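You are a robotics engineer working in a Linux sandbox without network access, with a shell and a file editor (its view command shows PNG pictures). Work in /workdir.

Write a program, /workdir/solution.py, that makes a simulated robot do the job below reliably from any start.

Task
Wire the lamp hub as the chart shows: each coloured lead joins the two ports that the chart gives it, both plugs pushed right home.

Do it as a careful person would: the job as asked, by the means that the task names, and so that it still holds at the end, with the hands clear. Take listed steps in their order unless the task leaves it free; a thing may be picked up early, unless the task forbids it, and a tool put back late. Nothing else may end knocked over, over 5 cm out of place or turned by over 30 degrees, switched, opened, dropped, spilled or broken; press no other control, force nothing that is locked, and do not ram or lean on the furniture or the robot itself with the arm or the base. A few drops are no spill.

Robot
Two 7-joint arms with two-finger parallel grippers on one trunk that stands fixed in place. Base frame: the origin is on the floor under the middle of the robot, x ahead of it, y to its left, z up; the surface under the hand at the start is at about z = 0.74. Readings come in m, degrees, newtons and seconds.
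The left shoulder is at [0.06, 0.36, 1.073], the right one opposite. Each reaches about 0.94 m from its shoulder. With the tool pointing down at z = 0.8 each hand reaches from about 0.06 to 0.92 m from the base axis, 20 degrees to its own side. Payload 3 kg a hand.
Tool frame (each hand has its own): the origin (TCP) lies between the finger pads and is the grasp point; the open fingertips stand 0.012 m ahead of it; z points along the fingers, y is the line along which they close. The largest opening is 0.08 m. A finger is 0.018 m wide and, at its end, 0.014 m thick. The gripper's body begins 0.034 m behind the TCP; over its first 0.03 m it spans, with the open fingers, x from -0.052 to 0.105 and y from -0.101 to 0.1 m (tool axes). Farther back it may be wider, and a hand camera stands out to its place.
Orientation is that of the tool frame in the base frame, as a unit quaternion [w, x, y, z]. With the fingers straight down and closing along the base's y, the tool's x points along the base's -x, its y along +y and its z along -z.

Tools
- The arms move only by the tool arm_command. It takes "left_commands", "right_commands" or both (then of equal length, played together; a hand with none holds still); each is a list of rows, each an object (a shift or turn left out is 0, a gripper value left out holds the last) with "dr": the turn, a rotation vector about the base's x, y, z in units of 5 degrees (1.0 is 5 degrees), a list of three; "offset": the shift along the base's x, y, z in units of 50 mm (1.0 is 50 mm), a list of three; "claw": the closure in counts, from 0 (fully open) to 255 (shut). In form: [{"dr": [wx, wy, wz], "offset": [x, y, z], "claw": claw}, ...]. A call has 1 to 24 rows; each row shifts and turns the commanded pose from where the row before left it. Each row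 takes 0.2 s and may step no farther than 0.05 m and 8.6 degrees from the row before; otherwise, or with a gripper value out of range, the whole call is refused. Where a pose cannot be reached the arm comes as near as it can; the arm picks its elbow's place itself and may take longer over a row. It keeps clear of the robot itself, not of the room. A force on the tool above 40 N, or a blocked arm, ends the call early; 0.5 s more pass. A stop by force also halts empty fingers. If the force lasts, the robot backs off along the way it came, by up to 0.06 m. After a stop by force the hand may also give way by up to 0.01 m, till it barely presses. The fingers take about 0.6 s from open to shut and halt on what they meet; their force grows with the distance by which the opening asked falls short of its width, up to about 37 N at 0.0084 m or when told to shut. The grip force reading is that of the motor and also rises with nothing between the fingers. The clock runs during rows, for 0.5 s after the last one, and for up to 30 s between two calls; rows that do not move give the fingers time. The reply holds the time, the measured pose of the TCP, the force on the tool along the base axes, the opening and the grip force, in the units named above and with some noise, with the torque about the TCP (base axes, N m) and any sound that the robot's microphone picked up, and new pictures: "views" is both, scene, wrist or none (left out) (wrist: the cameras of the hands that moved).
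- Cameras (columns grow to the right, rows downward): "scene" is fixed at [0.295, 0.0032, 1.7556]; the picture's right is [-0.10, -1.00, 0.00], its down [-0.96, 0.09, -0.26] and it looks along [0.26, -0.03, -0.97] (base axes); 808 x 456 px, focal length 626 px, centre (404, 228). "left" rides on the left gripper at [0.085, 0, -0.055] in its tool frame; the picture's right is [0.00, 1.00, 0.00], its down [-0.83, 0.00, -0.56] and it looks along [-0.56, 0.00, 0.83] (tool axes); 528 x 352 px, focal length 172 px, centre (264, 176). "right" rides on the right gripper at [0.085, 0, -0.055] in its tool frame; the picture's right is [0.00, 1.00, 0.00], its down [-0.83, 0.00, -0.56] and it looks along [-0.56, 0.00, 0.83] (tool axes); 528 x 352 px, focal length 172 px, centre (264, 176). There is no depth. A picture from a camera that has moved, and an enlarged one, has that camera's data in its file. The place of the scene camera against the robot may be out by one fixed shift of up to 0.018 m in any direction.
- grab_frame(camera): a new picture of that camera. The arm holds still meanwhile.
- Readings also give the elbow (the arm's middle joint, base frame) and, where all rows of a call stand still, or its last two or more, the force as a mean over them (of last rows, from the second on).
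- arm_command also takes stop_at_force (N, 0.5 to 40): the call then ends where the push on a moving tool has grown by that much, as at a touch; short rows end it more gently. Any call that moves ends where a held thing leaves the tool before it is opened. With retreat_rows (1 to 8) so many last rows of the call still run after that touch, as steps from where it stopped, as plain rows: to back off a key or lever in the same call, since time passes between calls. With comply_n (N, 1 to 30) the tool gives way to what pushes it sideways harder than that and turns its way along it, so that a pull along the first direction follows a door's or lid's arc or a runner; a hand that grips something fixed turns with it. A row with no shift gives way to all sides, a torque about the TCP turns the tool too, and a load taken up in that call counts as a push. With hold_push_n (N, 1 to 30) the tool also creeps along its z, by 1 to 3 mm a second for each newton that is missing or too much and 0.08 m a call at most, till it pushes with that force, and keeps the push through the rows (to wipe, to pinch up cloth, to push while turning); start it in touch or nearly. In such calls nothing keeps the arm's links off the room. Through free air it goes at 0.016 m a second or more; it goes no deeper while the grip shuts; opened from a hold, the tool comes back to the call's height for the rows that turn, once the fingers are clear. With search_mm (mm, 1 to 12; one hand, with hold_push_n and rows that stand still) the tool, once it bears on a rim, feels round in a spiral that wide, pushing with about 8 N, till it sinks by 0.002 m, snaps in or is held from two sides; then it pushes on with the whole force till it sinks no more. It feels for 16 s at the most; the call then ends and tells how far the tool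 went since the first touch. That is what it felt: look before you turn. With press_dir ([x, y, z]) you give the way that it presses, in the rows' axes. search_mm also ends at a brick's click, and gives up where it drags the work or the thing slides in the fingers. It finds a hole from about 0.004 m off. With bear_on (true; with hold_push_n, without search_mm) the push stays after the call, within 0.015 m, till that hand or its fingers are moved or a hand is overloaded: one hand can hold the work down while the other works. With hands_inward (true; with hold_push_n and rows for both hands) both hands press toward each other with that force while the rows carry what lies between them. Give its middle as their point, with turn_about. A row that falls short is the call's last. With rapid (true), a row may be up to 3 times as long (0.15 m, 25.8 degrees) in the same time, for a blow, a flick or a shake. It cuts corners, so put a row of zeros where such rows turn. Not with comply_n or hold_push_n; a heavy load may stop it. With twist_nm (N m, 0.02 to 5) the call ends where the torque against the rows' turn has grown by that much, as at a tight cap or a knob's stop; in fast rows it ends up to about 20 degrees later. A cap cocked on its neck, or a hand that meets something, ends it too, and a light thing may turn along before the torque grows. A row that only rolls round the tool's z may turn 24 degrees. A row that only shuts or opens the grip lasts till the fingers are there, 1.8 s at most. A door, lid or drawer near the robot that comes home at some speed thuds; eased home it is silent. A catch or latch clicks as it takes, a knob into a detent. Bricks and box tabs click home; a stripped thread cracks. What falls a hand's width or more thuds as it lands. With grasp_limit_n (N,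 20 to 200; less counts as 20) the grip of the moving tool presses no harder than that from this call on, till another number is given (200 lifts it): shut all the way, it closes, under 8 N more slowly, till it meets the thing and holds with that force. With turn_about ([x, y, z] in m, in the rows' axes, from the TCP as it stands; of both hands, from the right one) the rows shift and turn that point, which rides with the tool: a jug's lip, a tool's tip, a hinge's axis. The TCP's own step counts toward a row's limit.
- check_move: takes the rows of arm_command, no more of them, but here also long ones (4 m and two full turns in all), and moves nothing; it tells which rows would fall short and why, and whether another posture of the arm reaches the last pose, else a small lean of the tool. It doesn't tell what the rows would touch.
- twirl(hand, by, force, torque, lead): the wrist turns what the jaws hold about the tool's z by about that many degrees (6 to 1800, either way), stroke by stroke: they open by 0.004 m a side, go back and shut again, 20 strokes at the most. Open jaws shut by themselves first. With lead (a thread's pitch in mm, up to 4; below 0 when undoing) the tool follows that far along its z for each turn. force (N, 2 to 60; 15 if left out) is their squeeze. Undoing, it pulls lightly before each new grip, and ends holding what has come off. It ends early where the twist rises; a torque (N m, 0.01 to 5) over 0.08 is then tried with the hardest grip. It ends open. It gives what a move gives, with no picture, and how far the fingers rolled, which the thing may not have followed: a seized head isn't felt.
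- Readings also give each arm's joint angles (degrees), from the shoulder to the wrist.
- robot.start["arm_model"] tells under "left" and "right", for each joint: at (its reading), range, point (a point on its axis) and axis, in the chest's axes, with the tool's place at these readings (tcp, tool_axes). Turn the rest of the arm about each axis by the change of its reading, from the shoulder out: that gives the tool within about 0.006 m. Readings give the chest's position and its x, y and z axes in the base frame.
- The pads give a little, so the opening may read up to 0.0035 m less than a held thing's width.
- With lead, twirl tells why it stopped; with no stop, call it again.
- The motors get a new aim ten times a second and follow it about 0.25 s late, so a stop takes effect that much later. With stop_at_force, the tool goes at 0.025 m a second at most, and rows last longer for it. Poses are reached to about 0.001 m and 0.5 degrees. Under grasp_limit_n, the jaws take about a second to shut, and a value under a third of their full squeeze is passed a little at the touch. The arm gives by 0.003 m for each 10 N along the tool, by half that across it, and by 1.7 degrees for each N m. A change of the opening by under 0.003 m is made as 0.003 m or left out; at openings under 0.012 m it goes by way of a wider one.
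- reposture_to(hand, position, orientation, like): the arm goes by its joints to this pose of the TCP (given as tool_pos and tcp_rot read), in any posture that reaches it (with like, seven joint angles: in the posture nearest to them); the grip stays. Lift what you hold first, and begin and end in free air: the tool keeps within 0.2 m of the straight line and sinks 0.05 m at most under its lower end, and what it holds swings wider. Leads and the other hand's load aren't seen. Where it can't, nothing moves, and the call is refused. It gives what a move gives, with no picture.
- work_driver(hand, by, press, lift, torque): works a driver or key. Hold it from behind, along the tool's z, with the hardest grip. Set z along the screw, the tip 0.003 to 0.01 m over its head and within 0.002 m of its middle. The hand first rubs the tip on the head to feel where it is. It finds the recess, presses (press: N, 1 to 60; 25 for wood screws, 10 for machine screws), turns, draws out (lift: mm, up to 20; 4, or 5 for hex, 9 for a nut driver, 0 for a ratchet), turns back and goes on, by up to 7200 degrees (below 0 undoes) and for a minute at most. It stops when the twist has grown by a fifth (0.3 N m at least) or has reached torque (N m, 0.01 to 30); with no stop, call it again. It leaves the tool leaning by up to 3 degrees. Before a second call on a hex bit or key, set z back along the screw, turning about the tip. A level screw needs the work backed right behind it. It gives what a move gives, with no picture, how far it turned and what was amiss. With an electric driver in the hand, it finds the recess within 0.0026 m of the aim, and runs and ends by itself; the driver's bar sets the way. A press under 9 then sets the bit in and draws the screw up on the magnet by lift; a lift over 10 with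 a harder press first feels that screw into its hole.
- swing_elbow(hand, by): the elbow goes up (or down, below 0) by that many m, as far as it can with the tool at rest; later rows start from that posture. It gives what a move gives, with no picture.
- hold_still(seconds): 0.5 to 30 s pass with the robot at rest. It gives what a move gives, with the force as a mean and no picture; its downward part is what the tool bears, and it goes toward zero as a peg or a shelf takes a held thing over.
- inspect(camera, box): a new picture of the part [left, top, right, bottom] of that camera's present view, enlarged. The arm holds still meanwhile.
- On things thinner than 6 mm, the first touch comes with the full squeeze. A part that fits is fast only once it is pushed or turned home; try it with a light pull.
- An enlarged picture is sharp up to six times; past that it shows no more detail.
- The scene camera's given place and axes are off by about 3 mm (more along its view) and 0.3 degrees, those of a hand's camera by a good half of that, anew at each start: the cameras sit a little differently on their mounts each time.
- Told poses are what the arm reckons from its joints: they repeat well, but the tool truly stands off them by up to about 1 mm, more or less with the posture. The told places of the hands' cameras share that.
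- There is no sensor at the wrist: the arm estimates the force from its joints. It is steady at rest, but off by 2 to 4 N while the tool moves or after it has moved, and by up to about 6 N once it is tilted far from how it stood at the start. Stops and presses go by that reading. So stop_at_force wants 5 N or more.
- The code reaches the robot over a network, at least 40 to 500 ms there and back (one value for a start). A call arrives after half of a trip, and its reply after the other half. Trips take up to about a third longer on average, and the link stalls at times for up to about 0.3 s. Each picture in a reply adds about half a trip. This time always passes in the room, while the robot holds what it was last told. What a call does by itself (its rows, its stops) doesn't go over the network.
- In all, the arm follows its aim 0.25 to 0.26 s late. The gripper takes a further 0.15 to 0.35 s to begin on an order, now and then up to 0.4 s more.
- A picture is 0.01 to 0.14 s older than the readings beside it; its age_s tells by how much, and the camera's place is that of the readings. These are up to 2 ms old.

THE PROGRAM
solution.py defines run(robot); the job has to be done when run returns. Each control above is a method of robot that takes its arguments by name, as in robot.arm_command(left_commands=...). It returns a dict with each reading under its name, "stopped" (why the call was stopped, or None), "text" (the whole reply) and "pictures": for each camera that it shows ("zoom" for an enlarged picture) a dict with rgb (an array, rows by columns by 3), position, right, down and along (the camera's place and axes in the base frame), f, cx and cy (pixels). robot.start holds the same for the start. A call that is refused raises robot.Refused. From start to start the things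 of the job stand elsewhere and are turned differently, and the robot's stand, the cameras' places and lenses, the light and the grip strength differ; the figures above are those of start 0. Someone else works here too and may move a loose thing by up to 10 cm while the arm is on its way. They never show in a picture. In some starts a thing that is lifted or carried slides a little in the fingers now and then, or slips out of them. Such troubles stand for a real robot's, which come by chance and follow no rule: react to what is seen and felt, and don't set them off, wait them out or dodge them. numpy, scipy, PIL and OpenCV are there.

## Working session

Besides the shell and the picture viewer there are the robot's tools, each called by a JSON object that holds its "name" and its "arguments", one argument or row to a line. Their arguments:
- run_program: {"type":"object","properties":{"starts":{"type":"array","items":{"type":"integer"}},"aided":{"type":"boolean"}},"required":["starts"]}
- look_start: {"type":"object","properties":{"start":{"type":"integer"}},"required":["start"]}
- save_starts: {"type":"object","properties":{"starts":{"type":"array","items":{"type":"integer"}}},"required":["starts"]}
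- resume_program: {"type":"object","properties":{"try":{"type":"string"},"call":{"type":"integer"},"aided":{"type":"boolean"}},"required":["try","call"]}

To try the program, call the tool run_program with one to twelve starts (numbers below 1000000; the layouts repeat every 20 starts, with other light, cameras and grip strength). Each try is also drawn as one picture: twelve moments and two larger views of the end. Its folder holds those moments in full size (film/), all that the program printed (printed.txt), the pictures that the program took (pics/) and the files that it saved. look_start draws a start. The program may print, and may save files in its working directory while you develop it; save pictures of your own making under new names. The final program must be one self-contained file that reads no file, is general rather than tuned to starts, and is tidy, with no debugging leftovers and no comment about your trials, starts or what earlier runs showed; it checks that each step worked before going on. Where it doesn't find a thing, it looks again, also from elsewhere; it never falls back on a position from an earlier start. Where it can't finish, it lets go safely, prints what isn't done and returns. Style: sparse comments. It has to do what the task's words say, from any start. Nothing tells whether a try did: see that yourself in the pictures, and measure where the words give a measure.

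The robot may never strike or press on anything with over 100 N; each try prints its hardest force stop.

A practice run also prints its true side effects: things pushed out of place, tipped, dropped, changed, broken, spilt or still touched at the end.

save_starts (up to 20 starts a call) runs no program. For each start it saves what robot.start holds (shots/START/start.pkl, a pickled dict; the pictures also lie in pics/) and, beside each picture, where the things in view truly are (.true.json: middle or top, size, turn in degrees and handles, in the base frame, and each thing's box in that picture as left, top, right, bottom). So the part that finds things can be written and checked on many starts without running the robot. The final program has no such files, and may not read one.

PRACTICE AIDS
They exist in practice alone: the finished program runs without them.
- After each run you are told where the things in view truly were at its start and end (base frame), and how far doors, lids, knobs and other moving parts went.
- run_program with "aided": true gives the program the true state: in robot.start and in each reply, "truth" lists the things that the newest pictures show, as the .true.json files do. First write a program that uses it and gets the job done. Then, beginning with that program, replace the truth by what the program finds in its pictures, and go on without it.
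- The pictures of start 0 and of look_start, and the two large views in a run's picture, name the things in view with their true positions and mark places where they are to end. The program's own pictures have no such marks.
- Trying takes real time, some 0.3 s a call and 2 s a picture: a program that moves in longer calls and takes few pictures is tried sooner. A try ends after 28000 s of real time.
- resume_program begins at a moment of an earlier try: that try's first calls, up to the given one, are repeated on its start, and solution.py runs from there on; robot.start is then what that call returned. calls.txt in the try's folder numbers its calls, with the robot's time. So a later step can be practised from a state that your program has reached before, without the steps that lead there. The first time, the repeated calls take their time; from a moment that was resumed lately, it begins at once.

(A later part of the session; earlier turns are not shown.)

```bash
cd /workdir && cat src/4_job.py
```

```text
class Job:
    def __init__(self, robot):
        self.robot = robot
        self.arms = [Arm(robot, side) for side in ('left', 'right')]
        self.floor = 0.75
        self.hub, self.takes = None, None
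        self.home = set()
        self.setbacks = Counter()
        self.failed_grasps, self.false_plugs = [], []

    def travel(self, arm, position, turn=hand_turn(), opening=None):
        """Move the empty hand through free air, rising first if it is low."""
        clear = self.floor + 0.095
        if arm.aim[2] < clear - 0.005:
            arm.go(np.r_[arm.aim[:2], clear])
        arm.reach(position, turn=turn, opening=opening)

    def park(self, arm):
        spot = np.array([0.42, 0.55 * arm.sign, self.floor + 0.25])
        if np.linalg.norm(arm.aim - spot) > 0.01:
            self.travel(arm, spot)

    def take_turn(self, arm):
        for other in self.arms:
            if other is not arm:
                self.park(other)

    def view(self, arm, points, plugs_hidden=False):
        """A labelled picture of the board around these points."""
        hub, view = self.hub, arm.look(points)
        arm.hide_fingers(view)
        view.hide(hub.points(hub.places[[0, -1]] + [0.04, -0.04], [0.009, -0.06], self.floor + np.array([0, BOX_HEIGHT])))
        for port in self.home if plugs_hidden else ():
            view.hide(hub.ports[port] + grid([-BARREL - 0.004, 0], [-0.008, 0.008], [-0.007, 0.007]))
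        return view.classify(arm.grey, view.depth(points.mean(0)))

    # Getting to know the board

    def find_board(self):
        """Guess the row of ports from the row of plugs that lies before it."""
        for x in (0.45, 0.56, 0.38):
            plugs = []
            for arm in self.arms:
                self.travel(arm, np.array([x, 0.2 * arm.sign, self.floor + 0.27]), opening=0.0)
            for arm in self.arms:
                view = arm.look(arm.position * [1, 1, 0] + grid([-0.1, 0.28], [-0.3, 0.3], [self.floor]))
                grey = mat_grey(view, self.floor)
                if grey is None:
                    break
                arm.grey = grey
                view.classify(grey, 0.36)
                plugs += [pose for colour in HUES for score, pose in spot_plugs(view, colour, self.floor + RADIUS)
                          if score > 0.85 and abs(wrap(pose[3])) < 25]
            else:
                plugs = np.array(plugs).reshape(-1, 5)
                log('board plugs', len(plugs))  #D
                if len(plugs) >= 8:
                    x = np.median(plugs[:, 0])
                    y = plugs[np.abs(plugs[:, 0] - x) < 0.03, 1]
                    return Hub(np.array([[x + 0.06, y.max(), 0.0], [x + 0.06, y.min(), 0.0]]))
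        raise Setback('the leads were not found')

    def scan_ports(self, arm, rough, shift):
        self.take_turn(arm)
        views = []
        for k, u in enumerate(arm.sign * (np.linspace(0.3, -0.02, 5) + shift)):
            d, z = (0.06, 0.15) if k % 2 else (0.0, 0.13)
            self.travel(arm, arm.within_reach(rough.point(u, d, self.floor + z)))
            views.append(arm.look(rough.points([u - 0.14, u + 0.14], [-0.02, 0.07], [self.floor + 0.03])))
            arm.hide_fingers(views[-1])
        return find_holes(views, self.floor)

    def find_ports(self):
        """Each arm keeps the ports as its own camera sees them, so that the camera's error cancels."""
        rough = self.find_board()
        seen = [np.zeros((0, 3)) for _ in self.arms]
        for shift in (0.0, 0.04, -0.04):
            seen = [merged(holes, self.scan_ports(arm, rough, shift)) for arm, holes in zip(self.arms, seen)]
            ports = merged(*seen)
            gaps = [np.linalg.norm(ports[:, None] - holes, axis=-1) for holes in seen]
            known = [gap.min(1, initial=1.0) < 0.012 for gap in gaps]
            log('holes', [len(h) for h in seen], len(ports))  #D
            if len(ports) == 2 * len(COLOURS) and (known[0] & known[1]).any():
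                break
        else:
            raise Setback('the ports were not all found')
        left, right = [holes[gap.argmin(1)] for holes, gap in zip(seen, gaps)]
        apart = (left - right)[known[0] & known[1]].mean(0)
        self.arms[0].ports = np.where(known[0][:, None], left, right + apart)
        self.arms[1].ports = np.where(known[1][:, None], right, left - apart)
        self.hub = Hub((self.arms[0].ports + self.arms[1].ports) / 2)
        log('hub', self.hub.origin, self.hub.yaw, 'apart', apart, self.hub.places)  #D

    def find_wiring(self):
        hub = self.hub
        for (d, height, pitch), arm in itertools.product(((0.05, 0.25, 42), (0.09, 0.3, 35), (0.04, 0.2, 50)),
                                                         self.arms[::-1]):
            self.take_turn(arm)
            self.travel(arm, hub.point(0.0, d, self.floor + height), hand_turn(hub.yaw, pitch))
            view = arm.look(arm.to_base(grid([0.085, -0.07], [-0.115, 0.115], [0.1])))
            self.takes = read_chart(view.classify(arm.grey, 0.3), hub.places)
            log('chart', self.takes)  #D
            if self.takes:
                return
        raise Setback('the chart could not be read')

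    def feel_floor(self, arm, spots, costs):
        """Touch a bare place on the board with shut fingers."""
        self.take_turn(arm)
        for spot in spots[np.argsort(costs + arm.strain(spots) + 3 * np.abs(self.hub.u(spots) - 0.12 * arm.sign))[:3]]:
            self.travel(arm, np.r_[spot[:2], self.floor + 0.095], opening=0.0)
            arm.go(np.r_[spot[:2], self.floor + TIP + 0.02])
            touched = not arm.go(np.r_[spot[:2], self.floor + TIP - 0.015], step=0.002, stop_at_force=6)
            level = arm.position[2] - TIP
            log('floor', arm.side, spot, touched, level)  #D
            arm.go(arm.aim + 0.03 * UP)
            if touched and level < self.floor + 0.015:
                arm.floor, arm.seen_floor = level, level + 0.004
                return
        raise Setback('the board was not felt')

    def overview(self, attempt=0):
        """Both halves of the board from above, from other places at each attempt."""
        u, d, height = ((0.2, 0.18, 0.25), (0.17, 0.08, 0.22), (0.27, 0.14, 0.2))[attempt % 3]
        for arm in sorted(self.arms, key=lambda arm: arm.aim[2]):
            self.travel(arm, self.hub.point(u * arm.sign, d, self.floor + height))
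        return [self.view(arm, self.hub.points([u * arm.sign - 0.27, u * arm.sign + 0.27], [0.0, 0.32], [self.floor]), True)
                for arm in self.arms]

    def open_ports(self, colour):
        return [port for port, wanted in enumerate(self.takes) if wanted == colour and port not in self.home]

    def loose_plugs(self, views, colour):
        """The likeliest poses of this lead's unplugged ends, from left to right."""
        found = []
        for view in views:
            for score, pose in spot_plugs(view, colour, self.floor + RADIUS):
                beside = abs(self.hub.u(pose[:3])) > self.hub.places[0] + 0.11
                doubt = sum(c == colour and np.linalg.norm(p - pose[:3]) < 0.012 for c, p in self.false_plugs)
                if 0.012 < self.hub.d(pose[:3]) < 0.36:
                    found.append((score - 0.15 * beside - 0.15 * doubt - 0.1 * view.depth(pose[:3]), pose))
        plugs = []
        for score, pose in sorted(found, key=lambda item: -item[0]):
            if score > 0.5 and all(np.linalg.norm(pose[:2] - other[:2]) > 0.016 for other in plugs):
                plugs.append(pose)
        log('loose', colour, [(round(s, 2), round(self.hub.u(p[:3]) * 1e3), round(self.hub.d(p[:3]) * 1e3), round(p[3])) for s, p in sorted(found, key=lambda item: -item[0])[:5]])  #D
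        return sorted(plugs[:len(self.open_ports(colour))], key=lambda pose: -pose[1])

    # Handling a plug

    def study(self, arm, colour, rough):
        """Look at a plug from three sides. Returns its pose and the leads around it."""
        hub, views = self.hub, []
        centre = rough[:3] - 0.015 * heading(rough[3])
        for aside, ahead in ((0.045, 0.015), (-0.045, 0.015), (0.0, 0.085)):
            station = hub.point(hub.u(centre) + aside, max(hub.d(centre) - ahead, -0.04), self.floor + 0.095)
            self.travel(arm, arm.within_reach(station), opening=0.0)
            views.append(self.view(arm, centre + grid([-0.06, 0.06], [-0.07, 0.07], [0.0])))
        plug = triangulate_plug(views, colour, rough, self.floor + RADIUS)
        log('study', colour, 'rough', rough, 'fit', plug)  #D
        if plug is None:
            self.false_plugs.append((colour, rough[:3]))
            raise Setback(f'no {colour} plug was seen from close by')
        arm.seen_floor = np.clip(plug[2] - RADIUS, arm.floor - 0.004, arm.seen_floor)
        return plug, carve(views, centre, self.floor)

    def pick(self, arm, colour, rough):
        plug, (points, labels) = self.study(arm, colour, rough)
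        grasp = choose_grasp(self.hub, arm, plug, points, labels == COLOURS.index(colour), self.failed_grasps)
        self.failed_grasps.append(grasp.position)
        turn = hand_turn(grasp.yaw, grasp.pitch)
        self.travel(arm, np.r_[grasp.position[:2], self.floor + 0.095], turn)
        arm.reach(grasp.position + 0.05 * UP, stop_at_force=10)

        view = self.view(arm, plug[:3] + grid([-0.045, 0.045], [-0.045, 0.045], [0.0]))
        now, share = fit_plug([view], colour, plug, [0.004, 0.004, 0.0002, 5, 1])
        log('last look', (now - plug) * [1e3, 1e3, 1e3, 1, 1], 'share %.2f' % share)  #D
        if share < 0.35 or abs(now[3] - plug[3]) > 6:
            self.failed_grasps.pop()
            raise Setback(f'the {colour} plug has moved')
        position = grasp.position + (now - plug)[:3] - turn.apply([0.0, arm.seen_middle or 0.0, 0.0])
        position[:2] += (arm.aim - arm.position)[:2]

        arm.reach(position + 0.03 * UP, position + 0.016 * UP, stop_at_force=7)
        arm.grip(grasp.opening)
        if not arm.go(position, step=0.003, stop_at_force=7):
            if arm.position[2] > position[2] + 0.003:
                raise Setback(f'the fingers met something beside the {colour} plug')
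            arm.go(arm.aim + 0.0004 * UP)
        load = Load(colour, arm.to_tool(now[:3]), arm.rotation.inv().apply(heading(now[3], now[4])), grasp.firm)
        arm.grip(0.0)
        log('gripped', arm.width, load)  #D
        if arm.width < 0.001:
            raise Setback(f'the fingers shut beside the {colour} plug')
        load.firm &= 0.0085 < arm.width < 0.0112
        if load.firm:
            load.middle[1], load.axis = arm.seen_middle or 0.0, unit(load.axis * [1, 0, 1])
            self.failed_grasps.pop()
        return load

    def carry(self, arm, load, position, turn):
        """Lift the plug backward, out from under any cord, and bring it over that position."""
        hub, high = self.hub, self.floor + 0.1
        held = arm.width
        back = arm.aim - 0.03 * unit(arm.rotation.apply(load.axis) * [1, 1, 0])
        above = hub.point(hub.u(back), max(hub.d(back), 0.09), high)
        beyond = hub.point(hub.u(position), max(hub.d(position), 0.09), high)
        for stops, spin in (([arm.aim + 0.008 * UP, above], arm.turn), ([beyond], turn), ([position], turn)):
            arrived = arm.go(*stops, turn=spin, stop_at_force=12)
            if arm.width < 0.5 * held:
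                raise Setback(f'the {load.colour} plug slipped out of the fingers')
            if not arrived:
                raise Setback(f'the {load.colour} lead is caught')

    def lay_down(self, arm, load, spot, yaw):
        """Lay the plug on the board tail first, so that its cord lies straight."""
        position, turn = load.hand_pose(spot, yaw)
        yaw += np.clip(angles(turn.apply([-1, 0, 0]))[0], *arm.yaw_range(spot)) - angles(turn.apply([-1, 0, 0]))[0]
        position, turn = load.hand_pose(spot, yaw)
        position[2] = arm.floor + TIP + 0.003
        self.carry(arm, load, position + 0.02 * heading(yaw) + 0.04 * UP, turn)
        arm.go(position + 0.008 * UP, position, step=0.003, stop_at_force=7)
        self.let_go(arm)

    def let_go(self, arm):
        arm.grip(max(0.02, arm.width + 0.008))
        arm.go(arm.aim + 0.02 * UP, np.r_[arm.aim[:2], max(self.floor + 0.095, arm.aim[2] + 0.02)], step=0.02)

    def check_load(self, arm, load):
        """Measure how the plug now sits in the fingers."""
        expected = load.pose(arm)
        view = arm.look(expected[:3] + grid([-0.035, 0.035], [-0.02, 0.02], [0.0])).classify(arm.grey, 0.1)

        def beside_pads(points):
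            x, y, _ = np.moveaxis(arm.to_tool(points), -1, 0)
            return (x > FINGER_WIDTH / 2 + 0.0005) | (np.abs(y - load.middle[1]) < 0.0035)
        view.shows = beside_pads
        side = 0.002 if arm.seen_middle is None else 0.0005
        pose, share = fit_plug([view], load.colour, expected, [0.001, side, 0.0005, 1.0, 1.5])
        moved = expected + grid(np.arange(-0.012, 0.0121, 0.001), [pose[1] - expected[1]],
                                np.arange(-0.006, 0.0081, 0.001), [0.0], np.arange(-30, 31, 5.0))
        scores = agreement([view], load.colour, moved, 0.001) + agreement([view], load.colour, moved, 0.0005)
        other, other_share = fit_plug([view], load.colour, moved[scores.argmax()], [0.004, side, 0.003, 1.0, 10])
        log('in hand', (pose - expected) * [1e3, 1e3, 1e3, 1, 1], '%.2f %.2f' % (share, agreement([view], load.colour, pose, 0.0007)), (other - expected) * [1e3, 1e3, 1e3, 1, 1], '%.2f %.2f' % (other_share, agreement([view], load.colour, other, 0.0007)))  #D
        keep('held', view=view.picture, expected=expected, position=arm.position, rotation=arm.rotation.as_quat(), grey=arm.grey, colour=load.colour, middle=load.middle)  #D
        if other_share > share + 0.2:
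            pose, share = other, other_share
        if share > 0.5:
            load.middle, load.axis = arm.to_tool(pose[:3]), arm.rotation.inv().apply(heading(pose[3], pose[4]))
            arm.seen_middle = load.middle[1]
        return share > 0.5

    def gap(self, arm, load, port):
        return (arm.ports[port] - arm.to_base(load.middle + BARREL / 2 * load.axis)) @ self.hub.into

    def push_home(self, arm, load, port):
        """Push on in small steps until the plug snaps in or goes no farther."""
        into = self.hub.into
        for _ in range(14):
            if 'snap' in arm.sounds or -arm.force @ into > 33 or not arm.go(arm.aim + 0.0012 * into):
                break
            log('  push gap %.1f force %.1f' % (1e3 * self.gap(arm, load, port), -arm.force @ into), arm.sounds)  #D
        arm.go(arm.aim + ((arm.position - arm.aim) @ into - 0.0003) * into)
        self.let_go(arm)

    def plug_in(self, arm, load, port):
        into = self.hub.into
        ready = arm.ports[port] - (BARREL / 2 + PIN + 0.01) * into
        position, turn = load.hand_pose(ready, self.hub.yaw)
        self.carry(arm, load, position + 0.025 * UP - 0.01 * into, turn)
        for attempt in range(3):
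            arm.reach(position, turn=turn, stop_at_force=12)
            self.check_load(arm, load)
            if arm.width < 0.005:
                raise Setback(f'the {load.colour} plug slipped out of the fingers')
            position, turn = load.hand_pose(ready, self.hub.yaw)
            arm.reach(position, turn=turn, stop_at_force=12)
            tip = arm.to_base(load.middle + (BARREL / 2 + PIN) * load.axis)
            mouth = arm.aim + arm.ports[port] - tip
            arm.sounds = ''
            arm.go(mouth - 0.005 * into, mouth + (PIN - 0.003) * into, step=0.003, stop_at_force=8)
            log('entered gap %.1f force' % (1e3 * self.gap(arm, load, port)), arm.force, arm.sounds)  #D
            if attempt and self.gap(arm, load, port) > PIN - 0.004:
                arm.send([{}] * 6, hold_push_n=10, search_mm=4, press_dir=into.tolist())
                arm.aim, arm.turn = arm.position, arm.rotation
                log('searched gap %.1f force' % (1e3 * self.gap(arm, load, port)), arm.force, arm.sounds)  #D
            if self.gap(arm, load, port) < PIN - 0.004:
                return self.push_home(arm, load, port)
            arm.go(arm.aim - 0.008 * into)
        raise Setback(f'the {load.colour} plug did not find its port')

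    def seated_pose(self, arm, port):
        """The pose of the right plug in this port, or None if there is none."""
        hub, colour = self.hub, self.takes[port]
        self.travel(arm, arm.within_reach(hub.point(hub.places[port], -0.03, self.floor + 0.1)))
        view = arm.look(arm.ports[port] + grid([-0.06, 0.01], [-0.03, 0.03], [0.0])).classify(arm.grey, 0.13)
        view.shows = lambda points: colour != 'white' or hub.d(points) > 0.012
        poses = np.array([np.r_[arm.ports[port] - (BARREL / 2 + gap) * hub.into, hub.yaw, 0.0]
                          for gap in np.arange(-0.002, PIN, 0.0005)])
        scores = agreement([view], colour, poses, 0.001) + agreement([view], colour, poses, 0.0005)
        pose, share = fit_plug([view], colour, poses[scores.argmax()], [0.003, 0.0007, 0.0002, 2, 1])
        log('seated', port, colour, 'gap %.2f' % (1e3 * ((arm.ports[port] - pose[:3]) @ hub.into - BARREL / 2)), 'score %.2f share %.2f' % (scores.max(), share))  #D
        return pose if scores.max() > 0.7 and share > 0.4 else None

    def check_port(self, arm, port):
        """See whether the plug is right home; push it again if it stands proud."""
        self.home.discard(port)
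        for attempt in range(3):
            pose = self.seated_pose(arm, port)
            if pose is None:
                return
            if (arm.ports[port] - pose[:3]) @ self.hub.into < BARREL / 2 + 0.0015:
                return self.home.add(port)
            if attempt < 2:
                turn = hand_turn(self.hub.yaw)
                position = pose[:3] - 0.003 * self.hub.into + (TIP - 0.007 + arm.floor - arm.seen_floor) * UP
                position -= turn.apply([0.0, arm.seen_middle or 0.0, 0.0])
                self.travel(arm, position + 0.06 * UP, turn, opening=0.02)
                arm.reach(position, stop_at_force=7)
                load = Load(self.takes[port], arm.to_tool(pose[:3]), turn.inv().apply(self.hub.into), True)
                arm.grip(0.0)
                arm.sounds = ''
                self.push_home(arm, load, port)

    def recover(self):
        """Put down whatever a hand holds and lift it clear."""
        for arm in self.arms:
            if arm.aim[2] < self.floor + 0.14 and 0.001 < arm.width < 0.016 and arm.reply[arm.side + '_finger_force'] > 5:
                clear = arm.aim - max(0.11 - self.hub.d(arm.aim), 0) * self.hub.into
                arm.go(clear, stop_at_force=10)
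                arm.go(np.r_[arm.aim[:2], arm.floor + TIP + 0.004], step=0.01, stop_at_force=7)
                self.let_go(arm)
            elif arm.aim[2] < self.floor + 0.09:
                self.let_go(arm)

    # The job

    def advance(self, colour):
        """Make one move toward wiring this lead."""
        hub, ports = self.hub, [port for port, wanted in enumerate(self.takes) if wanted == colour]
        views = self.overview(self.setbacks[colour])
        plugs = self.loose_plugs(views, colour)
        if len(plugs) < len(self.open_ports(colour)):
            raise Setback(f'a {colour} plug was not found')
        loose = [port not in self.home for port in ports]
        poses = [plugs.pop(0) if free else hub.ports[port] for port, free in zip(ports, loose)]
        goals = hub.ports[ports] - BARREL / 2 * hub.into
        spots = free_spots(hub, views, self.floor, COLOURS.index(colour))
        moves = rank_moves(hub, self.arms, [pose[:3] for pose in poses], goals, loose, *spots)
        if not moves:
            raise Setback(f'the {colour} lead is out of reach')
        cost, end, arm, target = min(moves, key=lambda m: m[0] + 0.7 * self.setbacks[colour, m[1], m[2].side])
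        log('MOVE', colour, 'end', end, arm.side, 'port %d' % ports[end] if target is None else (round(hub.u(target) * 1e3), round(hub.d(target) * 1e3)), 'cost %.1f' % cost)  #D

        self.setbacks[colour, end, arm.side] += 1
        self.take_turn(arm)
        load = self.pick(arm, colour, poses[end])
        if target is None and load.firm:
            self.plug_in(arm, load, ports[end])
            self.check_port(arm, ports[end])
            if ports[end] not in self.home:
                raise Setback(f'the {colour} plug did not stay in its port')
        else:
            if target is None:
                target = next(m[3] for m in moves if m[1] == end and m[2] is arm and m[3] is not None)
            apart = hub.u(target) - hub.u(poses[1 - end][:3])
            self.lay_down(arm, load, target, hub.yaw + np.clip(110 * (apart - np.clip(apart, -0.05, 0.05)), -30, 30))
        self.setbacks[colour, end, arm.side] -= 1

    def wire(self, colour):
        for _ in range(14):
            if not self.open_ports(colour):
                return
            try:
                self.advance(colour)
            except Setback as setback:
                print(setback)
                log('SETBACK', setback)  #D
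                self.setbacks[colour] += 1
                self.recover()

    def check_all(self):
        for arm in self.arms:
            self.take_turn(arm)
            for port in range(len(self.takes)):
                if (self.hub.ports[port, 1] >= 0) == (arm.sign > 0):
                    self.check_port(arm, port)

    def work(self):
        self.find_ports()
        self.find_wiring()
        views = self.overview()
        spots = free_spots(self.hub, views, self.floor)
        for arm in self.arms:
            self.feel_floor(arm, *spots)
        self.floor = np.mean([arm.floor for arm in self.arms])
        order = wiring_order(self.hub, self.takes, {colour: self.loose_plugs(views, colour) for colour in COLOURS})
        log('order', order)  #D
        for _ in range(3):
            for colour in order:
                self.wire(colour)
            self.check_all()
            if len(self.home) == len(self.takes):
                break


def run(robot):
    robot = Spy(robot)  #D
    job = Job(robot)
    try:
        job.work()
    except (Setback, robot.Refused) as trouble:
        print(trouble)
        log('TROUBLE', trouble)  #D
        job.recover()
    for arm in job.arms:
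        job.park(arm)
    undone = [colour for colour in COLOURS if not job.takes or job.open_ports(colour)]
    print('Not wired: ' + ', '.join(undone) if undone else 'All leads are wired as the chart shows.')
    log('END', undone)  #D
```

```bash
cd /workdir && cat dev/dbg.py dev/build.sh dev/pic.py dev/lab.py dev/t4.py dev/t5.py; ls runs runs/008_start31 | head -80
```

```text
import pickle, traceback
np.set_printoptions(precision=4, suppress=True, linewidth=200)
LOG = open('log.txt', 'w')
STATE = {'n': 0, 't': 0.0}


def log(*a):
    print('[%d %.0f]' % (STATE['n'], STATE['t']), *[str(x).replace('np.float64', '').replace('array', '') for x in a], file=LOG, flush=True)


def keep(tag, **data):
    pickle.dump(data, open('k%04d_%s.pkl' % (STATE['n'], tag), 'wb'))


def log_move(arm, options):
    extra = [l[:260] for l in arm.reply['text'].split('\n') if l and not l.startswith(('left_', 'right_', 'time', 'chest', 'left joints', 'right joints'))]
    if extra or arm.reply['stopped']:
        log('   >', arm.side, options, 'at', arm.position, 'F', arm.force, 'w', arm.width, 'STOP' if arm.reply['stopped'] else '', extra)


class Spy:
    def __init__(self, robot):
        self._r, self.start, self.Refused = robot, robot.start, robot.Refused

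    def __getattr__(self, name):
        def call(**kw):
            reply = getattr(self._r, name)(**kw)
            STATE['n'] += 1
            STATE['t'] = reply.get('time', STATE['t'])
            return reply
        return call


_run = run


def run(robot):
    try:
        _run(robot)
    except Exception:
        log('CRASH', traceback.format_exc())
        raise
#!/bin/bash
cd /workdir
if [ "$1" = dbg ]; then cat src/*.py dev/dbg.py $2 > solution.py; else cat src/*.py | grep -v '#D$' > solution.py; fi
python -m py_compile solution.py && wc -l solution.py
import sys,glob,json,os,numpy as np
from PIL import Image, ImageDraw
def table(R):
    calls=[int(l.split()[0]) for l in open(R+'/calls.txt') if l.split()[-1]=='inspect']
    fs=sorted(glob.glob(R+'/pics/*_zoom.png'),key=lambda f:int(os.path.basename(f).split('_')[0]))
    return dict(zip(calls,fs))
def picture(R,call):
    T=table(R); c=max(k for k in T if k<=call); f=T[c]
    j=json.load(open(f[:-4]+'.json')); j['rgb']=np.array(Image.open(f).convert('RGB')); j['call']=c
    return j
if __name__=='__main__':
    R='/workdir/runs/'+sys.argv[1]; cols=int(sys.argv[2]); ims=[]
    for a in sys.argv[3:]:
        if ':' in a: r,a=a.split(':'); R='/workdir/runs/'+r
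        p=picture(R,int(a)); im=Image.fromarray(p['rgb']); ImageDraw.Draw(im).text((4,4),str(p['call']),fill=(255,255,0)); ims.append(im)
    w,h=528,352; M=Image.new('RGB',(w*cols,h*((len(ims)+cols-1)//cols)))
    for k,i in enumerate(ims): M.paste(i,((k%cols)*w,(k//cols)*h))
    M.save('/workdir/v/a.png')
import sys,re; sys.path.insert(0,'/workdir/dev')
from pic import picture,table
from PIL import Image
import glob
exec(''.join(open(f).read() for f in sorted(glob.glob('/workdir/src/[123]*.py'))))
def log(*a): print(*a)
np.set_printoptions(precision=4,suppress=True,linewidth=200)
PAL=np.array([[255,0,0],[255,140,0],[255,255,0],[0,200,0],[0,80,255],[170,0,255],[255,255,255],[60,0,60],[0,0,0]],np.uint8)
def greys(R):
    return [mat_grey(View(picture(R,c)),0.75) for c in sorted(table(R))[:2]]
def last(R,call,n):
    return [c for c in sorted(table(R)) if c<=call][-n:]
def mont(ims,cols,out='/workdir/v/a.png'):
    ims=list(ims)+[np.zeros_like(ims[0])]*(-len(ims)%cols)
    Image.fromarray(np.vstack([np.hstack(ims[i:i+cols]) for i in range(0,len(ims),cols)])).save(out)
if __name__=='__main__':
    R='/workdir/runs/'+sys.argv[1]; G=greys(R)[sys.argv[2]=='r']; ims=[]
    for c in sys.argv[3:]:
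        vs=[View(picture(R,k)).classify(G,0.16) for k in last(R,int(c),3)]
        ims+=[v.rgb.astype(np.uint8) for v in vs]+[PAL[v.labels] for v in vs]
    mont(ims,3)
import sys,re; sys.path.insert(0,'/workdir/dev')
from pic import picture
exec(open('/workdir/src/1_vision.py').read())
np.set_printoptions(precision=1,suppress=True,linewidth=200)
for run in sys.argv[1:]:
    R='/workdir/runs/'+run; L=open(R+'/log.txt').read().split('\n')
    cs=[int(l[1:].split()[0]) for l in L if ' holes ' in l][0]
    from pic import table
    T=sorted(c for c in table(R) if 4<c<=cs)
    H=[find_holes([View(picture(R,c)) for c in T[k:k+5]],0.75) for k in (0,5)]
    seq=[]; side='left'
    for l in L:
        m=re.match(r'\[(\d+) (\d+)\]\s+(.*)',l)
        if not m: continue
        c,t,r=int(m[1]),int(m[2]),m[3]
        if r.startswith('>'): side=r.split()[1]
        if r.startswith('push gap'): w=r.split(); seq.append('%s/%.0f%s'%(w[2],float(w[4]),'S' if 'snap' in r else ''))
        if r.startswith('in hand'): ih=r[8:50]
        if r.startswith('seated') and seq:
            v=View(picture(R,c)); h=H[side=='right']; out=[]
            g=cv2.GaussianBlur(v.rgb.mean(2),(0,0),1.5)
            for p in h:
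                q=v.project(p)
                if 20<q[0]<508 and 20<q[1]<350:
                    x,y=int(q[0]),int(q[1]); w=g[y-8:y+32,x-10:x+10]; k=np.unravel_index(w.argmin(),w.shape)
                    if w.min()<0.55*np.median(w): out.append(((v.on_level(np.array([x-10+k[1],y-8+k[0]]),p[2])-p)[0]*1e3).round(1))
            print(t,side[0],r.split()[1],'gap',r.split()[4],'hub',[float(o) for o in out],ih if 0 else '',' '.join(seq)); seq=[]
import pickle,glob,sys,numpy as np
from PIL import Image,ImageDraw
fs=sum([sorted(glob.glob('/workdir/runs/'+r+'/k*_held.pkl')) for r in sys.argv[1:]],[])
M=Image.new('RGB',(8*220,352*((len(fs)+7)//8)))
for k,f in enumerate(fs):
    d=pickle.load(open(f,'rb')); im=Image.fromarray(d['view']['rgb'][:,154:374]); ImageDraw.Draw(im).text((2,2),f[-22:-9],fill=(255,255,0)); M.paste(im,(k%8*220,k//8*352))
M.save('/workdir/v/b.png')
runs:
002_start13
003_start0
004_start0
005_start0
006_start1
006_start12
006_start15
006_start18
006_start8
006_start9
007_start1
007_start10
007_start31
008_start0
008_start31

runs/008_start31:
calls.txt
film
film.png
k0135_held.pkl
k0180_held.pkl
k0389_held.pkl
k0433_held.pkl
k0520_held.pkl
k0564_held.pkl
k0608_held.pkl
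k0907_held.pkl
k0948_held.pkl
k1060_held.pkl
k1104_held.pkl
k1147_held.pkl
k1887_held.pkl
k2129_held.pkl
log.txt
pics
printed.txt
solution.py
```

```bash
cd /workdir && grep -v '   > ' runs/008_start31/log.txt | cut -c1-200 | head -230
```

```text
[4 4] board plugs 16
[26 36] holes [10, 9] 14
[26 36] hub [0.7267 0.0529 0.    ] 0.23047059498845865 apart [ 0.0005 -0.0027 -0.0009] [ 0.2958  0.2558  0.2158  0.1457  0.1058  0.0657  0.0257 -0.0142 -0.0542 -0.0943 -0.1642 -0.2043 -0.2694 -0.3095]
[28 39] chart ['purple', 'yellow', 'orange', 'yellow', 'blue', 'purple', 'green', 'orange', 'white', 'red', 'blue', 'green', 'red', 'white']
[36 57] floor left [0.6041 0.2129 0.753 ] True 0.7503
[42 73] floor right [ 0.6074 -0.1171  0.753 ] True 0.7502
[43 74] loose red [((0.96), 19, 65, -1), ((0.95), -28, 65, 0), ((0.95), 21, 63, 0), ((0.95), -27, 63, 0), ((0.59), -26, 85, 172)]
[43 74] loose orange [((0.96), 190, 65, 1), ((0.95), 237, 64, 0), ((0.95), 193, 62, 0), ((0.59), 195, 83, 171), ((0.5), 235, 84, -170)]
[43 74] loose yellow [((0.87), -89, 66, 0), ((0.84), -136, 66, 0), ((0.8), -89, 65, 1), ((0.64), -137, 63, 1), ((0.61), -139, 84, -171)]
[43 74] loose green [((0.95), 129, 65, -1), ((0.95), 81, 64, -1), ((0.95), 83, 62, 1), ((0.95), 130, 62, 0), ((0.56), 85, 83, 172)]
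[43 74] loose blue [((0.96), 347, 64, -1), ((0.95), 299, 64, 0), ((0.54), 301, 84, 170), ((0.51), 349, 89, 169)]
[43 74] loose purple [((0.96), -356, 65, 0), ((0.96), -308, 65, 2), ((0.46), -649, 59, 152), ((0.44), -470, 20, 38)]
[43 74] loose white [((0.83), -249, 61, 0), ((0.83), -200, 58, 0), ((0.72), -204, 56, -2)]
[43 74] order ('yellow', 'red', 'green', 'orange', 'blue', 'purple', 'white')
[48 81] loose yellow [((0.88), -89, 66, 0), ((0.86), -136, 65, 0), ((0.7), -90, 63, 1), ((0.67), -138, 64, 0), ((0.61), -139, 85, -172)]
[48 81] MOVE yellow end 0 left (50, 120) cost 5.0
[55 93] study yellow rough [ 0.6615 -0.036   0.7557  0.      0.    ] fit [ 0.6665 -0.0389  0.7532  0.0038 -1.2677]
[55 93] grasp Grasp(position=([ 0.6645, -0.0389,  0.763 ]), yaw=(0.0037555739047263614), pitch=(0.0), opening=(0.021), firm=True) cost 0.0 cord 4 d 0.061
[58 97] last look [ 0.2023  0.0406  0.0279  0.0706 -1.912 ] share 1.00
[62 105] gripped 0.0099 Load(colour='yellow', middle=([-0.0017, -0.    ,  0.0094]), axis=([-0.9985,  0.0031,  0.0555]), firm=True)
[72 131] loose yellow [((0.91), 51, 122, 16), ((0.9), -135, 65, -16), ((0.86), 50, 122, 19), ((0.62), -136, 63, -14), ((0.59), -132, 84, 172)]
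[72 131] MOVE yellow end 1 left (-4, 158) cost 3.9
[79 142] study yellow rough [  0.662   -0.0823   0.7557 -16.       0.    ] fit [  0.6676  -0.0853   0.7526 -14.9299  -0.2135]
[79 142] grasp Grasp(position=([ 0.6657, -0.0848,  0.763 ]), yaw=(-14.929863074623569), pitch=(0.0), opening=(0.021), firm=True) cost 0.0 cord 6 d 0.060
[82 146] last look [-0.1278 -0.6608  0.0265 -0.043  -2.8311] share 0.97
[86 155] gripped 0.01 Load(colour='yellow', middle=([-0.0014,  0.0007,  0.0098]), axis=([-0.9984,  0.0014,  0.0568]), firm=True)
[96 182] loose yellow [((0.97), -4, 154, 28), ((0.91), 38, 140, 28), ((0.91), 37, 140, 31), ((0.9), -4, 155, 33), ((0.7), -27, 325, -162)]
[96 182] MOVE yellow end 0 left port 1 cost 2.7
[103 193] study yellow rough [ 0.587   0.0903  0.7557 28.      0.    ] fit [ 0.5906  0.0895  0.7532 28.0561 -1.0045]
[103 193] grasp Grasp(position=([0.5914, 0.09  , 0.763 ]), yaw=(36.0560599342827), pitch=(0.0), opening=(0.023637838322347844), firm=True) cost 35.5 cord 5 d 0.136
[106 197] last look [ 0.9967  1.8128  0.0054  0.4512 -3.6832] share 1.00
[109 203] SETBACK the fingers met something beside the yellow plug
[115 212] loose yellow [((0.98), -3, 153, 30), ((0.98), 38, 138, 32), ((0.98), 38, 138, 28), ((0.92), -4, 154, 33), ((0.77), -42, 222, -152)]
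[115 212] MOVE yellow end 0 left port 1 cost 2.6
[122 222] study yellow rough [ 0.5885  0.09    0.7557 32.      0.    ] fit [ 0.5907  0.0891  0.7531 28.9933 -2.3832]
[122 222] grasp Grasp(position=([0.5875, 0.0864, 0.7649]), yaw=(50.99334138917749), pitch=(15.0), opening=(0.029136354234486243), firm=True) cost 36.1 cord 3 d 0.136
[125 227] last look [ 1.9182  3.7532  0.0593  1.2598 -0.6438] share 0.97
[130 236] gripped 0.0097 Load(colour='yellow', middle=([-0.0002, -0.0007,  0.0151]), axis=([-0.8895, -0.3538,  0.2891]), firm=True)
[135 256] in hand [-1.6315 -1.3682  0.2084  0.2937 -0.4695] 0.59 0.76 [-2.7583 -1.4063  4.4319  0.     19.2754] 0.75 0.92
[137 260] entered gap 4.6 force [-4.4 -0.1  0.8] 
[138 260]   push gap 4.0 force 6.4 
[139 262]   push gap 2.8 force 7.2 
[140 262]   push gap 2.6 force 11.6 
[141 264]   push gap 2.3 force 15.5 
[142 264]   push gap 2.4 force 15.2 
[143 266]   push gap 1.7 force 17.4 
[144 267]   push gap 1.2 force 19.1 
[145 268]   push gap -0.2 force 18.1 
[146 269]   push gap -1.4 force 18.4 
[147 270]   push gap -1.5 force 18.0 
[148 271]   push gap -3.7 force 19.2 
[149 272]   push gap -4.4 force 21.6 
[150 273]   push gap -4.5 force 24.6 
[156 280] seated 1 yellow gap -0.06 score 1.87 share 1.00
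[160 287] loose yellow [((0.98), 8, 159, -43), ((0.9), 11, 159, -46), ((0.7), 71, 222, 140), ((0.61), 22, 176, 148), ((0.55), 261, 24, 6)]
[160 287] MOVE yellow end 1 left port 3 cost 1.0
[167 300] study yellow rough [  0.568    0.0605   0.7557 -43.       0.    ] fit [  0.5696   0.059    0.7536 -43.9682  -2.6392]
[167 300] grasp Grasp(position=([0.5691, 0.0578, 0.763 ]), yaw=(-65.96821695379427), pitch=(0.0), opening=(0.02663635423448624), firm=True) cost 26.5 cord 6 d 0.157
[170 306] last look [-2.2068 -1.3625  0.0259 -0.6969 -3.2128] share 1.00
[175 315] gripped 0.0095 Load(colour='yellow', middle=([ 0.0008, -0.0003,  0.0124]), axis=([-0.9259,  0.3649,  0.0981]), firm=True)
[180 330] in hand [-1.1153  0.0413  0.9714 -0.3602  0.3082] 1.00 1.00 [-0.8586  0.0232  4.7742  0.1905 36.8033] 0.83 0.92
[182 334] entered gap 3.9 force [-2.6  2.4 -0.1] 
[183 335]   push gap 2.9 force 3.4 
[184 336]   push gap 2.3 force 5.3 
[185 337]   push gap 1.9 force 7.6 
[186 338]   push gap 1.5 force 12.2 
[187 340]   push gap 0.8 force 13.7 
[188 340]   push gap 0.6 force 14.6 
[189 342]   push gap -0.2 force 17.8 
[190 342]   push gap -1.9 force 16.0 
[191 344]   push gap -2.5 force 17.8 
[192 344]   push gap -3.7 force 17.1 heard: snap
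[197 350] seated 3 yellow gap -3.37 score 1.40 share 1.00
[201 356] loose red [((0.96), 19, 64, -1), ((0.96), -27, 64, 0), ((0.95), -28, 66, 0), ((0.95), 21, 61, 2), ((0.58), -30, 85, -172)]
[201 356] MOVE red end 1 left (-130, 120) cost 3.0
[208 367] study red rough [0.663  0.0258 0.7557 0.     0.    ] fit [ 0.6665  0.0231  0.7533 -0.0492 -1.2334]
[208 367] grasp Grasp(position=([0.6645, 0.0231, 0.763 ]), yaw=(-0.04920460831161222), pitch=(0.0), opening=(0.021), firm=True) cost 0.0 cord 4 d 0.060
[211 371] last look [ 0.2431  0.0522  0.0179  0.1593 -2.1838] share 1.00
[215 378] gripped 0.0097 Load(colour='red', middle=([-0.0015, -0.0015,  0.0092]), axis=([-0.998 ,  0.0022,  0.0636]), firm=True)
[225 404] loose red [((0.97), -127, 122, -13), ((0.97), -127, 122, -12), ((0.95), 20, 62, 6), ((0.94), 18, 64, 2), ((0.57), -22, 289, -114)]
[225 404] MOVE red end 1 left (-130, 120) cost 3.0
[232 415] study red rough [  0.605   -0.0746   0.7557 -12.5714   0.    ] fit [  0.6088  -0.0769   0.7527 -12.0979   0.7254]
[232 415] grasp Grasp(position=([ 0.6068, -0.0765,  0.7631]), yaw=(-12.097860501496001), pitch=(0.7253561000101687), opening=(0.021), firm=True) cost 0.0 cord 4 d 0.118
[235 419] last look [ 0.445  -0.7874  0.0572 -0.1024 -4.7475] share 1.00
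[239 427] gripped 0.0097 Load(colour='red', middle=([-0.0023, -0.001 ,  0.0099]), axis=([-0.9964, -0.0019,  0.0849]), firm=True)
[249 451] loose red [((0.97), -126, 124, -13), ((0.96), 19, 63, 5), ((0.95), -126, 123, -12), ((0.95), 18, 63, 4), ((0.54), -42, 289, 128)]
[249 451] MOVE red end 1 left (-130, 120) cost 3.0
[256 463] study red rough [  0.603   -0.0738   0.7557 -12.8      0.    ] fit [  0.607   -0.0761   0.7531 -11.677   -0.9988]
[256 463] grasp Grasp(position=([ 0.6051, -0.0757,  0.763 ]), yaw=(-11.676956188144004), pitch=(0.0), opening=(0.021), firm=True) cost 0.0 cord 4 d 0.120
[259 467] last look [ 0.3626 -0.5828  0.0316 -0.2299 -3.9162] share 1.00
[263 475] gripped 0.0098 Load(colour='red', middle=([-0.0028, -0.001 ,  0.0089]), axis=([-0.9961, -0.0051,  0.0881]), firm=True)
[273 499] loose red [((0.97), -125, 123, -11), ((0.96), 20, 62, 8), ((0.95), -125, 122, -12), ((0.95), 18, 63, 5), ((0.54), -124, 143, -182)]
[273 499] MOVE red end 1 left (-130, 120) cost 3.0
[280 510] study red rough [  0.6045  -0.0725   0.7557 -11.       0.    ] fit [  0.6078  -0.0754   0.7536 -11.5151  -1.2115]
[280 510] grasp Grasp(position=([ 0.6058, -0.075 ,  0.763 ]), yaw=(-11.51506304556969), pitch=(0.0), opening=(0.021), firm=True) cost 0.0 cord 4 d 0.119
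[283 514] last look [-0.0782 -0.4553  0.015  -0.1722 -3.4116] share 1.00
[287 521] gripped 0.0098 Load(colour='red', middle=([-0.0017, -0.0015,  0.0087]), axis=([-0.9964, -0.0037,  0.0846]), firm=True)
[297 545] loose red [((0.97), -126, 122, -13), ((0.97), -125, 122, -12), ((0.96), 18, 66, 8), ((0.95), 20, 63, 9), ((0.55), -25, 291, -116)]
[297 545] MOVE red end 1 left (-130, 120) cost 3.0
[305 558] study red rough [  0.6052  -0.0735   0.7557 -13.       0.    ] fit [  0.6084  -0.0756   0.7532 -11.7505   0.1419]
[305 558] grasp Grasp(position=([ 0.6065, -0.0752,  0.763 ]), yaw=(-11.75049667299632), pitch=(0.14188640349101678), opening=(0.021), firm=True) cost 0.0 cord 4 d 0.119
[308 562] last look [ 0.0667 -0.6122  0.0241 -0.046  -4.4313] share 1.00
[312 570] gripped 0.0097 Load(colour='red', middle=([-0.0019, -0.0013,  0.0093]), axis=([-0.9968, -0.0095,  0.0788]), firm=True)
[322 593] loose red [((0.97), -128, 122, -11), ((0.96), 18, 64, 8), ((0.96), 19, 62, 8), ((0.95), -127, 123, -12), ((0.57), 17, 87, -180)]
[322 593] MOVE red end 1 left (-130, 120) cost 3.0
[329 604] study red rough [  0.6053  -0.0753   0.7557 -10.8571   0.    ] fit [  0.6078  -0.0777   0.7529 -11.4482   0.1175]
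[329 604] grasp Grasp(position=([ 0.6058, -0.0773,  0.763 ]), yaw=(-11.448220207318428), pitch=(0.1174846463907541), opening=(0.021), firm=True) cost 0.0 cord 4 d 0.120
[332 608] last look [ 0.1829 -0.478   0.0336 -0.0341 -5.0516] share 1.00
[336 616] gripped 0.0097 Load(colour='red', middle=([-0.0017, -0.001 ,  0.0092]), axis=([-0.9957, -0.0039,  0.0922]), firm=True)
[346 639] loose red [((0.97), -127, 122, -10), ((0.95), -127, 124, -10), ((0.95), 19, 62, 8), ((0.94), 18, 64, 9), ((0.54), -27, 290, -116)]
[346 639] MOVE red end 1 left (-160, 124) cost 3.1
[353 650] study red rough [  0.6052  -0.075    0.7557 -10.4      0.    ] fit [  0.6078  -0.078    0.7529 -11.4822  -0.8464]
[353 650] grasp Grasp(position=([ 0.6058, -0.0776,  0.763 ]), yaw=(-11.482196919319051), pitch=(0.0), opening=(0.021), firm=True) cost 0.0 cord 4 d 0.119
[356 654] last look [ 0.218  -0.4194  0.0217  0.049  -3.4426] share 1.00
[360 662] gripped 0.0098 Load(colour='red', middle=([-0.0016, -0.0013,  0.0091]), axis=([-0.997 ,  0.0008,  0.0768]), firm=True)
[370 685] loose red [((0.97), -157, 128, -17), ((0.97), -157, 126, -16), ((0.96), 18, 65, 12), ((0.96), 19, 63, 10), ((0.61), -110, 247, -42)]
[370 685] MOVE red end 0 right port 9 cost 2.0
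[377 697] study red rough [ 0.662   0.071   0.7557 12.      0.    ] fit [ 0.6652  0.0724  0.7538 11.5086 -0.0521]
[377 697] grasp Grasp(position=([0.6632, 0.0721, 0.7629]), yaw=(11.508594142147956), pitch=(0.0), opening=(0.021), firm=True) cost 0.0 cord 5 d 0.062
[380 701] last look [ 0.2366  0.2435  0.0401  0.1122 -4.191 ] share 1.00
[384 708] gripped 0.0097 Load(colour='red', middle=([-0.0017,  0.0001,  0.0098]), axis=([-0.9975,  0.0023,  0.0702]), firm=True)
[389 723] in hand [-0.5225  0.9407  0.7341 -0.0373  2.9372] 1.00 1.00 [-2.2205  0.9584  1.9308  0.1379  1.4072] 1.00 1.00
[391 728] entered gap 6.0 force [ 2.3  2.2 -0.7] 
[392 729]   push gap 6.0 force -0.5 
[393 730]   push gap 6.0 force 4.4 
[394 731]   push gap 4.9 force 5.8 
[395 732]   push gap 3.9 force 6.3 
[396 733]   push gap 3.4 force 8.5 
[397 734]   push gap 2.8 force 11.1 
[398 735]   push gap 2.5 force 13.8 
[399 736]   push gap 2.4 force 14.7 
[400 737]   push gap 1.3 force 16.8 
[401 738]   push gap 0.8 force 21.1 
[402 739]   push gap 0.7 force 22.5 
[403 740]   push gap -0.3 force 22.8 
[404 741]   push gap -1.6 force 23.8 
[405 742]   push gap -3.0 force 23.4 
[410 748] seated 9 red gap 0.52 score 1.93 share 1.00
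[414 754] loose red [((0.97), -159, 126, -18), ((0.97), -158, 126, -18), ((0.64), -81, 20, 0), ((0.63), -128, 20, -18), ((0.56), -149, 145, 148)]
[414 754] MOVE red end 1 right port 12 cost 1.0
[421 765] study red rough [  0.6014  -0.1064   0.7557 -18.4      0.    ] fit [  0.6037  -0.1059   0.7541 -17.4216  -1.84  ]
[421 765] grasp Grasp(position=([ 0.6017, -0.1053,  0.7629]), yaw=(-17.421593463680523), pitch=(0.0), opening=(0.021), firm=True) cost 0.0 cord 4 d 0.124
[424 770] last look [ 0.4425 -0.5215 -0.0202 -0.1195 -2.8247] share 1.00
[428 777] gripped 0.0097 Load(colour='red', middle=([-0.0023,  0.0003,  0.0094]), axis=([-0.9968, -0.0007,  0.0797]), firm=True)
[433 793] in hand [-0.2315  0.0013  0.3556 -0.1435  2.7026] 1.00 1.00 [-4.626   0.1104  5.7326  0.0019 91.0415] 0.33 0.08
[435 798] entered gap 4.4 force [-6.2  0.8  2.1] 
[436 798]   push gap 3.7 force 9.2 
[437 800]   push gap 3.4 force 10.4 
[438 801]   push gap 2.6 force 14.2 
[439 802]   push gap 2.2 force 16.1 
[440 803]   push gap 1.5 force 18.0 
[441 804]   push gap 1.2 force 19.2 
[442 805]   push gap 0.0 force 19.1 
[443 806]   push gap -0.9 force 18.2 
[444 807]   push gap -2.4 force 19.3 heard: snap
[449 812] seated 12 red gap -2.21 score 1.67 share 1.00
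[453 818] loose green [((0.96), 80, 56, 2), ((0.96), 125, 48, -8), ((0.95), 128, 46, -6), ((0.94), 81, 55, -1), ((0.55), 79, 76, -172)]
[453 818] MOVE green end 1 left (-10, 120) cost 3.0
[460 829] study green rough [0.6708 0.133  0.7557 2.     0.    ] fit [ 0.6742  0.132   0.7535 -1.028  -1.0325]
[460 829] grasp Grasp(position=([0.6692, 0.1321, 0.763 ]), yaw=(-1.0280194482594425), pitch=(0.0), opening=(0.021), firm=True) cost 0.5 cord 4 d 0.052
[463 835] last look [ 0.4185 -0.1973  0.001   0.0126 -2.9672] share 1.00
[467 842] gripped 0.0098 Load(colour='green', middle=([-0.0045, -0.0011,  0.0085]), axis=([-0.9974, -0.0037,  0.0717]), firm=True)
[477 866] loose green [((0.97), -9, 123, -12), ((0.97), -8, 122, -12), ((0.96), 127, 46, 2), ((0.95), 124, 49, -3), ((0.59), 129, 65, 172)]
[477 866] MOVE green end 1 left (-40, 120) cost 3.1
[484 877] study green rough [  0.6035   0.0432   0.7557 -12.       0.    ] fit [  0.6073   0.0412   0.7534 -13.3837  -0.4782]
[484 877] grasp Grasp(position=([0.6053, 0.0417, 0.763 ]), yaw=(-13.38374270940659), pitch=(0.0), opening=(0.021), firm=True) cost 0.0 cord 4 d 0.120
[487 881] last look [ 0.0389 -0.2886 -0.0092  0.0609 -3.384 ] share 1.00
[491 888] gripped 0.0097 Load(colour='green', middle=([-0.0016, -0.0019,  0.0088]), axis=([-0.9974, -0.0039,  0.0713]), firm=True)
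[501 912] loose green [((0.97), -39, 122, -18), ((0.96), 124, 49, 5), ((0.96), 125, 48, 6), ((0.93), -39, 122, -18), ((0.65), 86, 275, 78)]
[501 912] MOVE green end 0 left port 6 cost 2.0
[508 922] study green rough [0.6777 0.1765 0.7557 5.3333 0.    ] fit [ 0.6806  0.1762  0.7528  5.4369 -1.0865]
[508 922] grasp Grasp(position=([0.6763, 0.1758, 0.7649]), yaw=(5.436888720963566), pitch=(15.0), opening=(0.021), firm=True) cost 3.0 cord 4 d 0.046
[511 926] last look [ 1.6137  0.5568  0.0858  0.0522 -0.3732] share 1.00
[515 933] gripped 0.0097 Load(colour='green', middle=([-0.0009, -0.0003,  0.0117]), axis=([-0.9586, -0.0056,  0.2847]), firm=True)
[520 948] in hand [-1.6615  0.3028  0.9871 -0.147   1.0309] 0.82 0.82 [ -4.1571  -0.3369   4.748   -0.2011 114.5172] 0.42 0.00
[522 952] entered gap 7.3 force [ 0.3 -1.9 -1. ] 
[523 953]   push gap 6.3 force 0.8 
[524 954]   push gap 5.3 force 0.8 
[525 955]   push gap 4.9 force 3.0 
[526 956]   push gap 4.8 force 3.7 
[527 957]   push gap 2.9 force 1.8 
[528 958]   push gap 1.6 force 2.1 
[529 959]   push gap 1.3 force 4.0 
[530 960]   push gap 0.8 force 6.0 
[531 961]   push gap -0.3 force 10.2 
[532 962]   push gap -0.7 force 11.9 
[533 963]   push gap -0.8 force 12.6 
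[534 964]   push gap -1.2 force 16.0 
[535 965]   push gap -2.1 force 16.4 
[536 966]   push gap -3.1 force 17.5 
[541 971] seated 6 green gap -2.64 score 1.80 share 1.00
[545 978] loose green [((0.97), -41, 120, -27), ((0.97), -40, 119, -26), ((0.71), 8, 15, -4), ((0.65), 53, 20, 7), ((0.54), -33, 138, 163)]
[545 978] MOVE green end 1 right port 11 cost 1.0
[552 990] study green rough [  0.6073   0.0113   0.7557 -26.6667   0.    ] fit [  0.6094   0.012    0.7537 -26.4668  -0.7229]
[552 990] grasp Grasp(position=([0.6076, 0.0129, 0.7629]), yaw=(-26.46681970230412), pitch=(0.0), opening=(0.021), firm=True) cost 0.0 cord 5 d 0.117
[555 994] last look [ 0.6829 -1.0548 -0.0099 -0.1919 -3.9541] share 1.00
[559 1002] gripped 0.0097 Load(colour='green', middle=([-0.0019,  0.0011,  0.0103]), axis=([-0.997 , -0.0072,  0.0777]), firm=True)
[564 1019] in hand [-0.1711  0.1185  0.3139 -0.165   2.3893] 1.00 1.00 [-5.2782  0.1139  8.1993  0.0269 18.953 ] 0.42 0.86
[566 1024] entered gap 4.3 force [ 0.5  0.4 -0.6] 
[567 1025]   push gap 4.3 force 2.9 
[568 1026]   push gap 4.3 force 4.9 
[569 1027]   push gap 2.9 force 4.4 
[570 1028]   push gap 1.9 force 8.1 
[571 1029]   push gap 1.6 force 9.8 
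[572 1030]   push gap 1.2 force 12.5 
[573 1031]   push gap 0.9 force 14.1 
[574 1032]   push gap 0.4 force 16.3 
[575 1033]   push gap -0.1 force 19.1 
[576 1034]   push gap -0.5 force 20.6 
[577 1035]   push gap -1.4 force 22.6 
[578 1036]   push gap -2.6 force 22.6 
[579 1037]   push gap -4.8 force 20.3 
[580 1038]   push gap -5.5 force 19.8 
[585 1043] seated 11 green gap -3.27 score 1.37 share 1.00
[589 1049] loose orange [((0.96), 190, 63, 0), ((0.96), 238, 63, 0), ((0.94), 192, 61, -2), ((0.55), 194, 80, 160), ((0.51), 188, 83, -168)]
[589 1049] MOVE orange end 1 left port 7 cost 2.8
[596 1058] study orange rough [0.6625 0.243  0.7557 0.     0.    ] fit [ 0.6658  0.2432  0.7537  0.2496 -0.447 ]
[596 1058] grasp Grasp(position=([0.6638, 0.2432, 0.763 ]), yaw=(0.24957431041329414), pitch=(0.0), opening=(0.021), firm=True) cost 0.0 cord 4 d 0.060
[599 1062] last look [ 0.0296 -0.234   0.0309 -0.0022 -3.8245] share 1.00
[603 1070] gripped 0.0097 Load(colour='orange', middle=([-0.0021, -0.001 ,  0.0089]), axis=([-0.9976, -0.0018,  0.0685]), firm=True)
[608 1088] in hand [-0.4001  0.0531  0.3439 -0.1713  1.9135] 1.00 1.00 [ -3.469   -0.0572   5.9868  -0.0441 118.7706] 0.42 0.00
[610 1093] entered gap 4.1 force [0.9 0.8 0.3] 
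[611 1094]   push gap 4.1 force 3.8 
[612 1095]   push gap 3.9 force 5.1 
[613 1096]   push gap 2.4 force 5.4 
[614 1097]   push gap 1.6 force 5.6 
[615 1098]   push gap 0.8 force 9.3 
[616 1099]   push gap 0.4 force 11.8 
[617 1100]   push gap 0.3 force 12.9 
[618 1101]   push gap -0.2 force 16.9 
```

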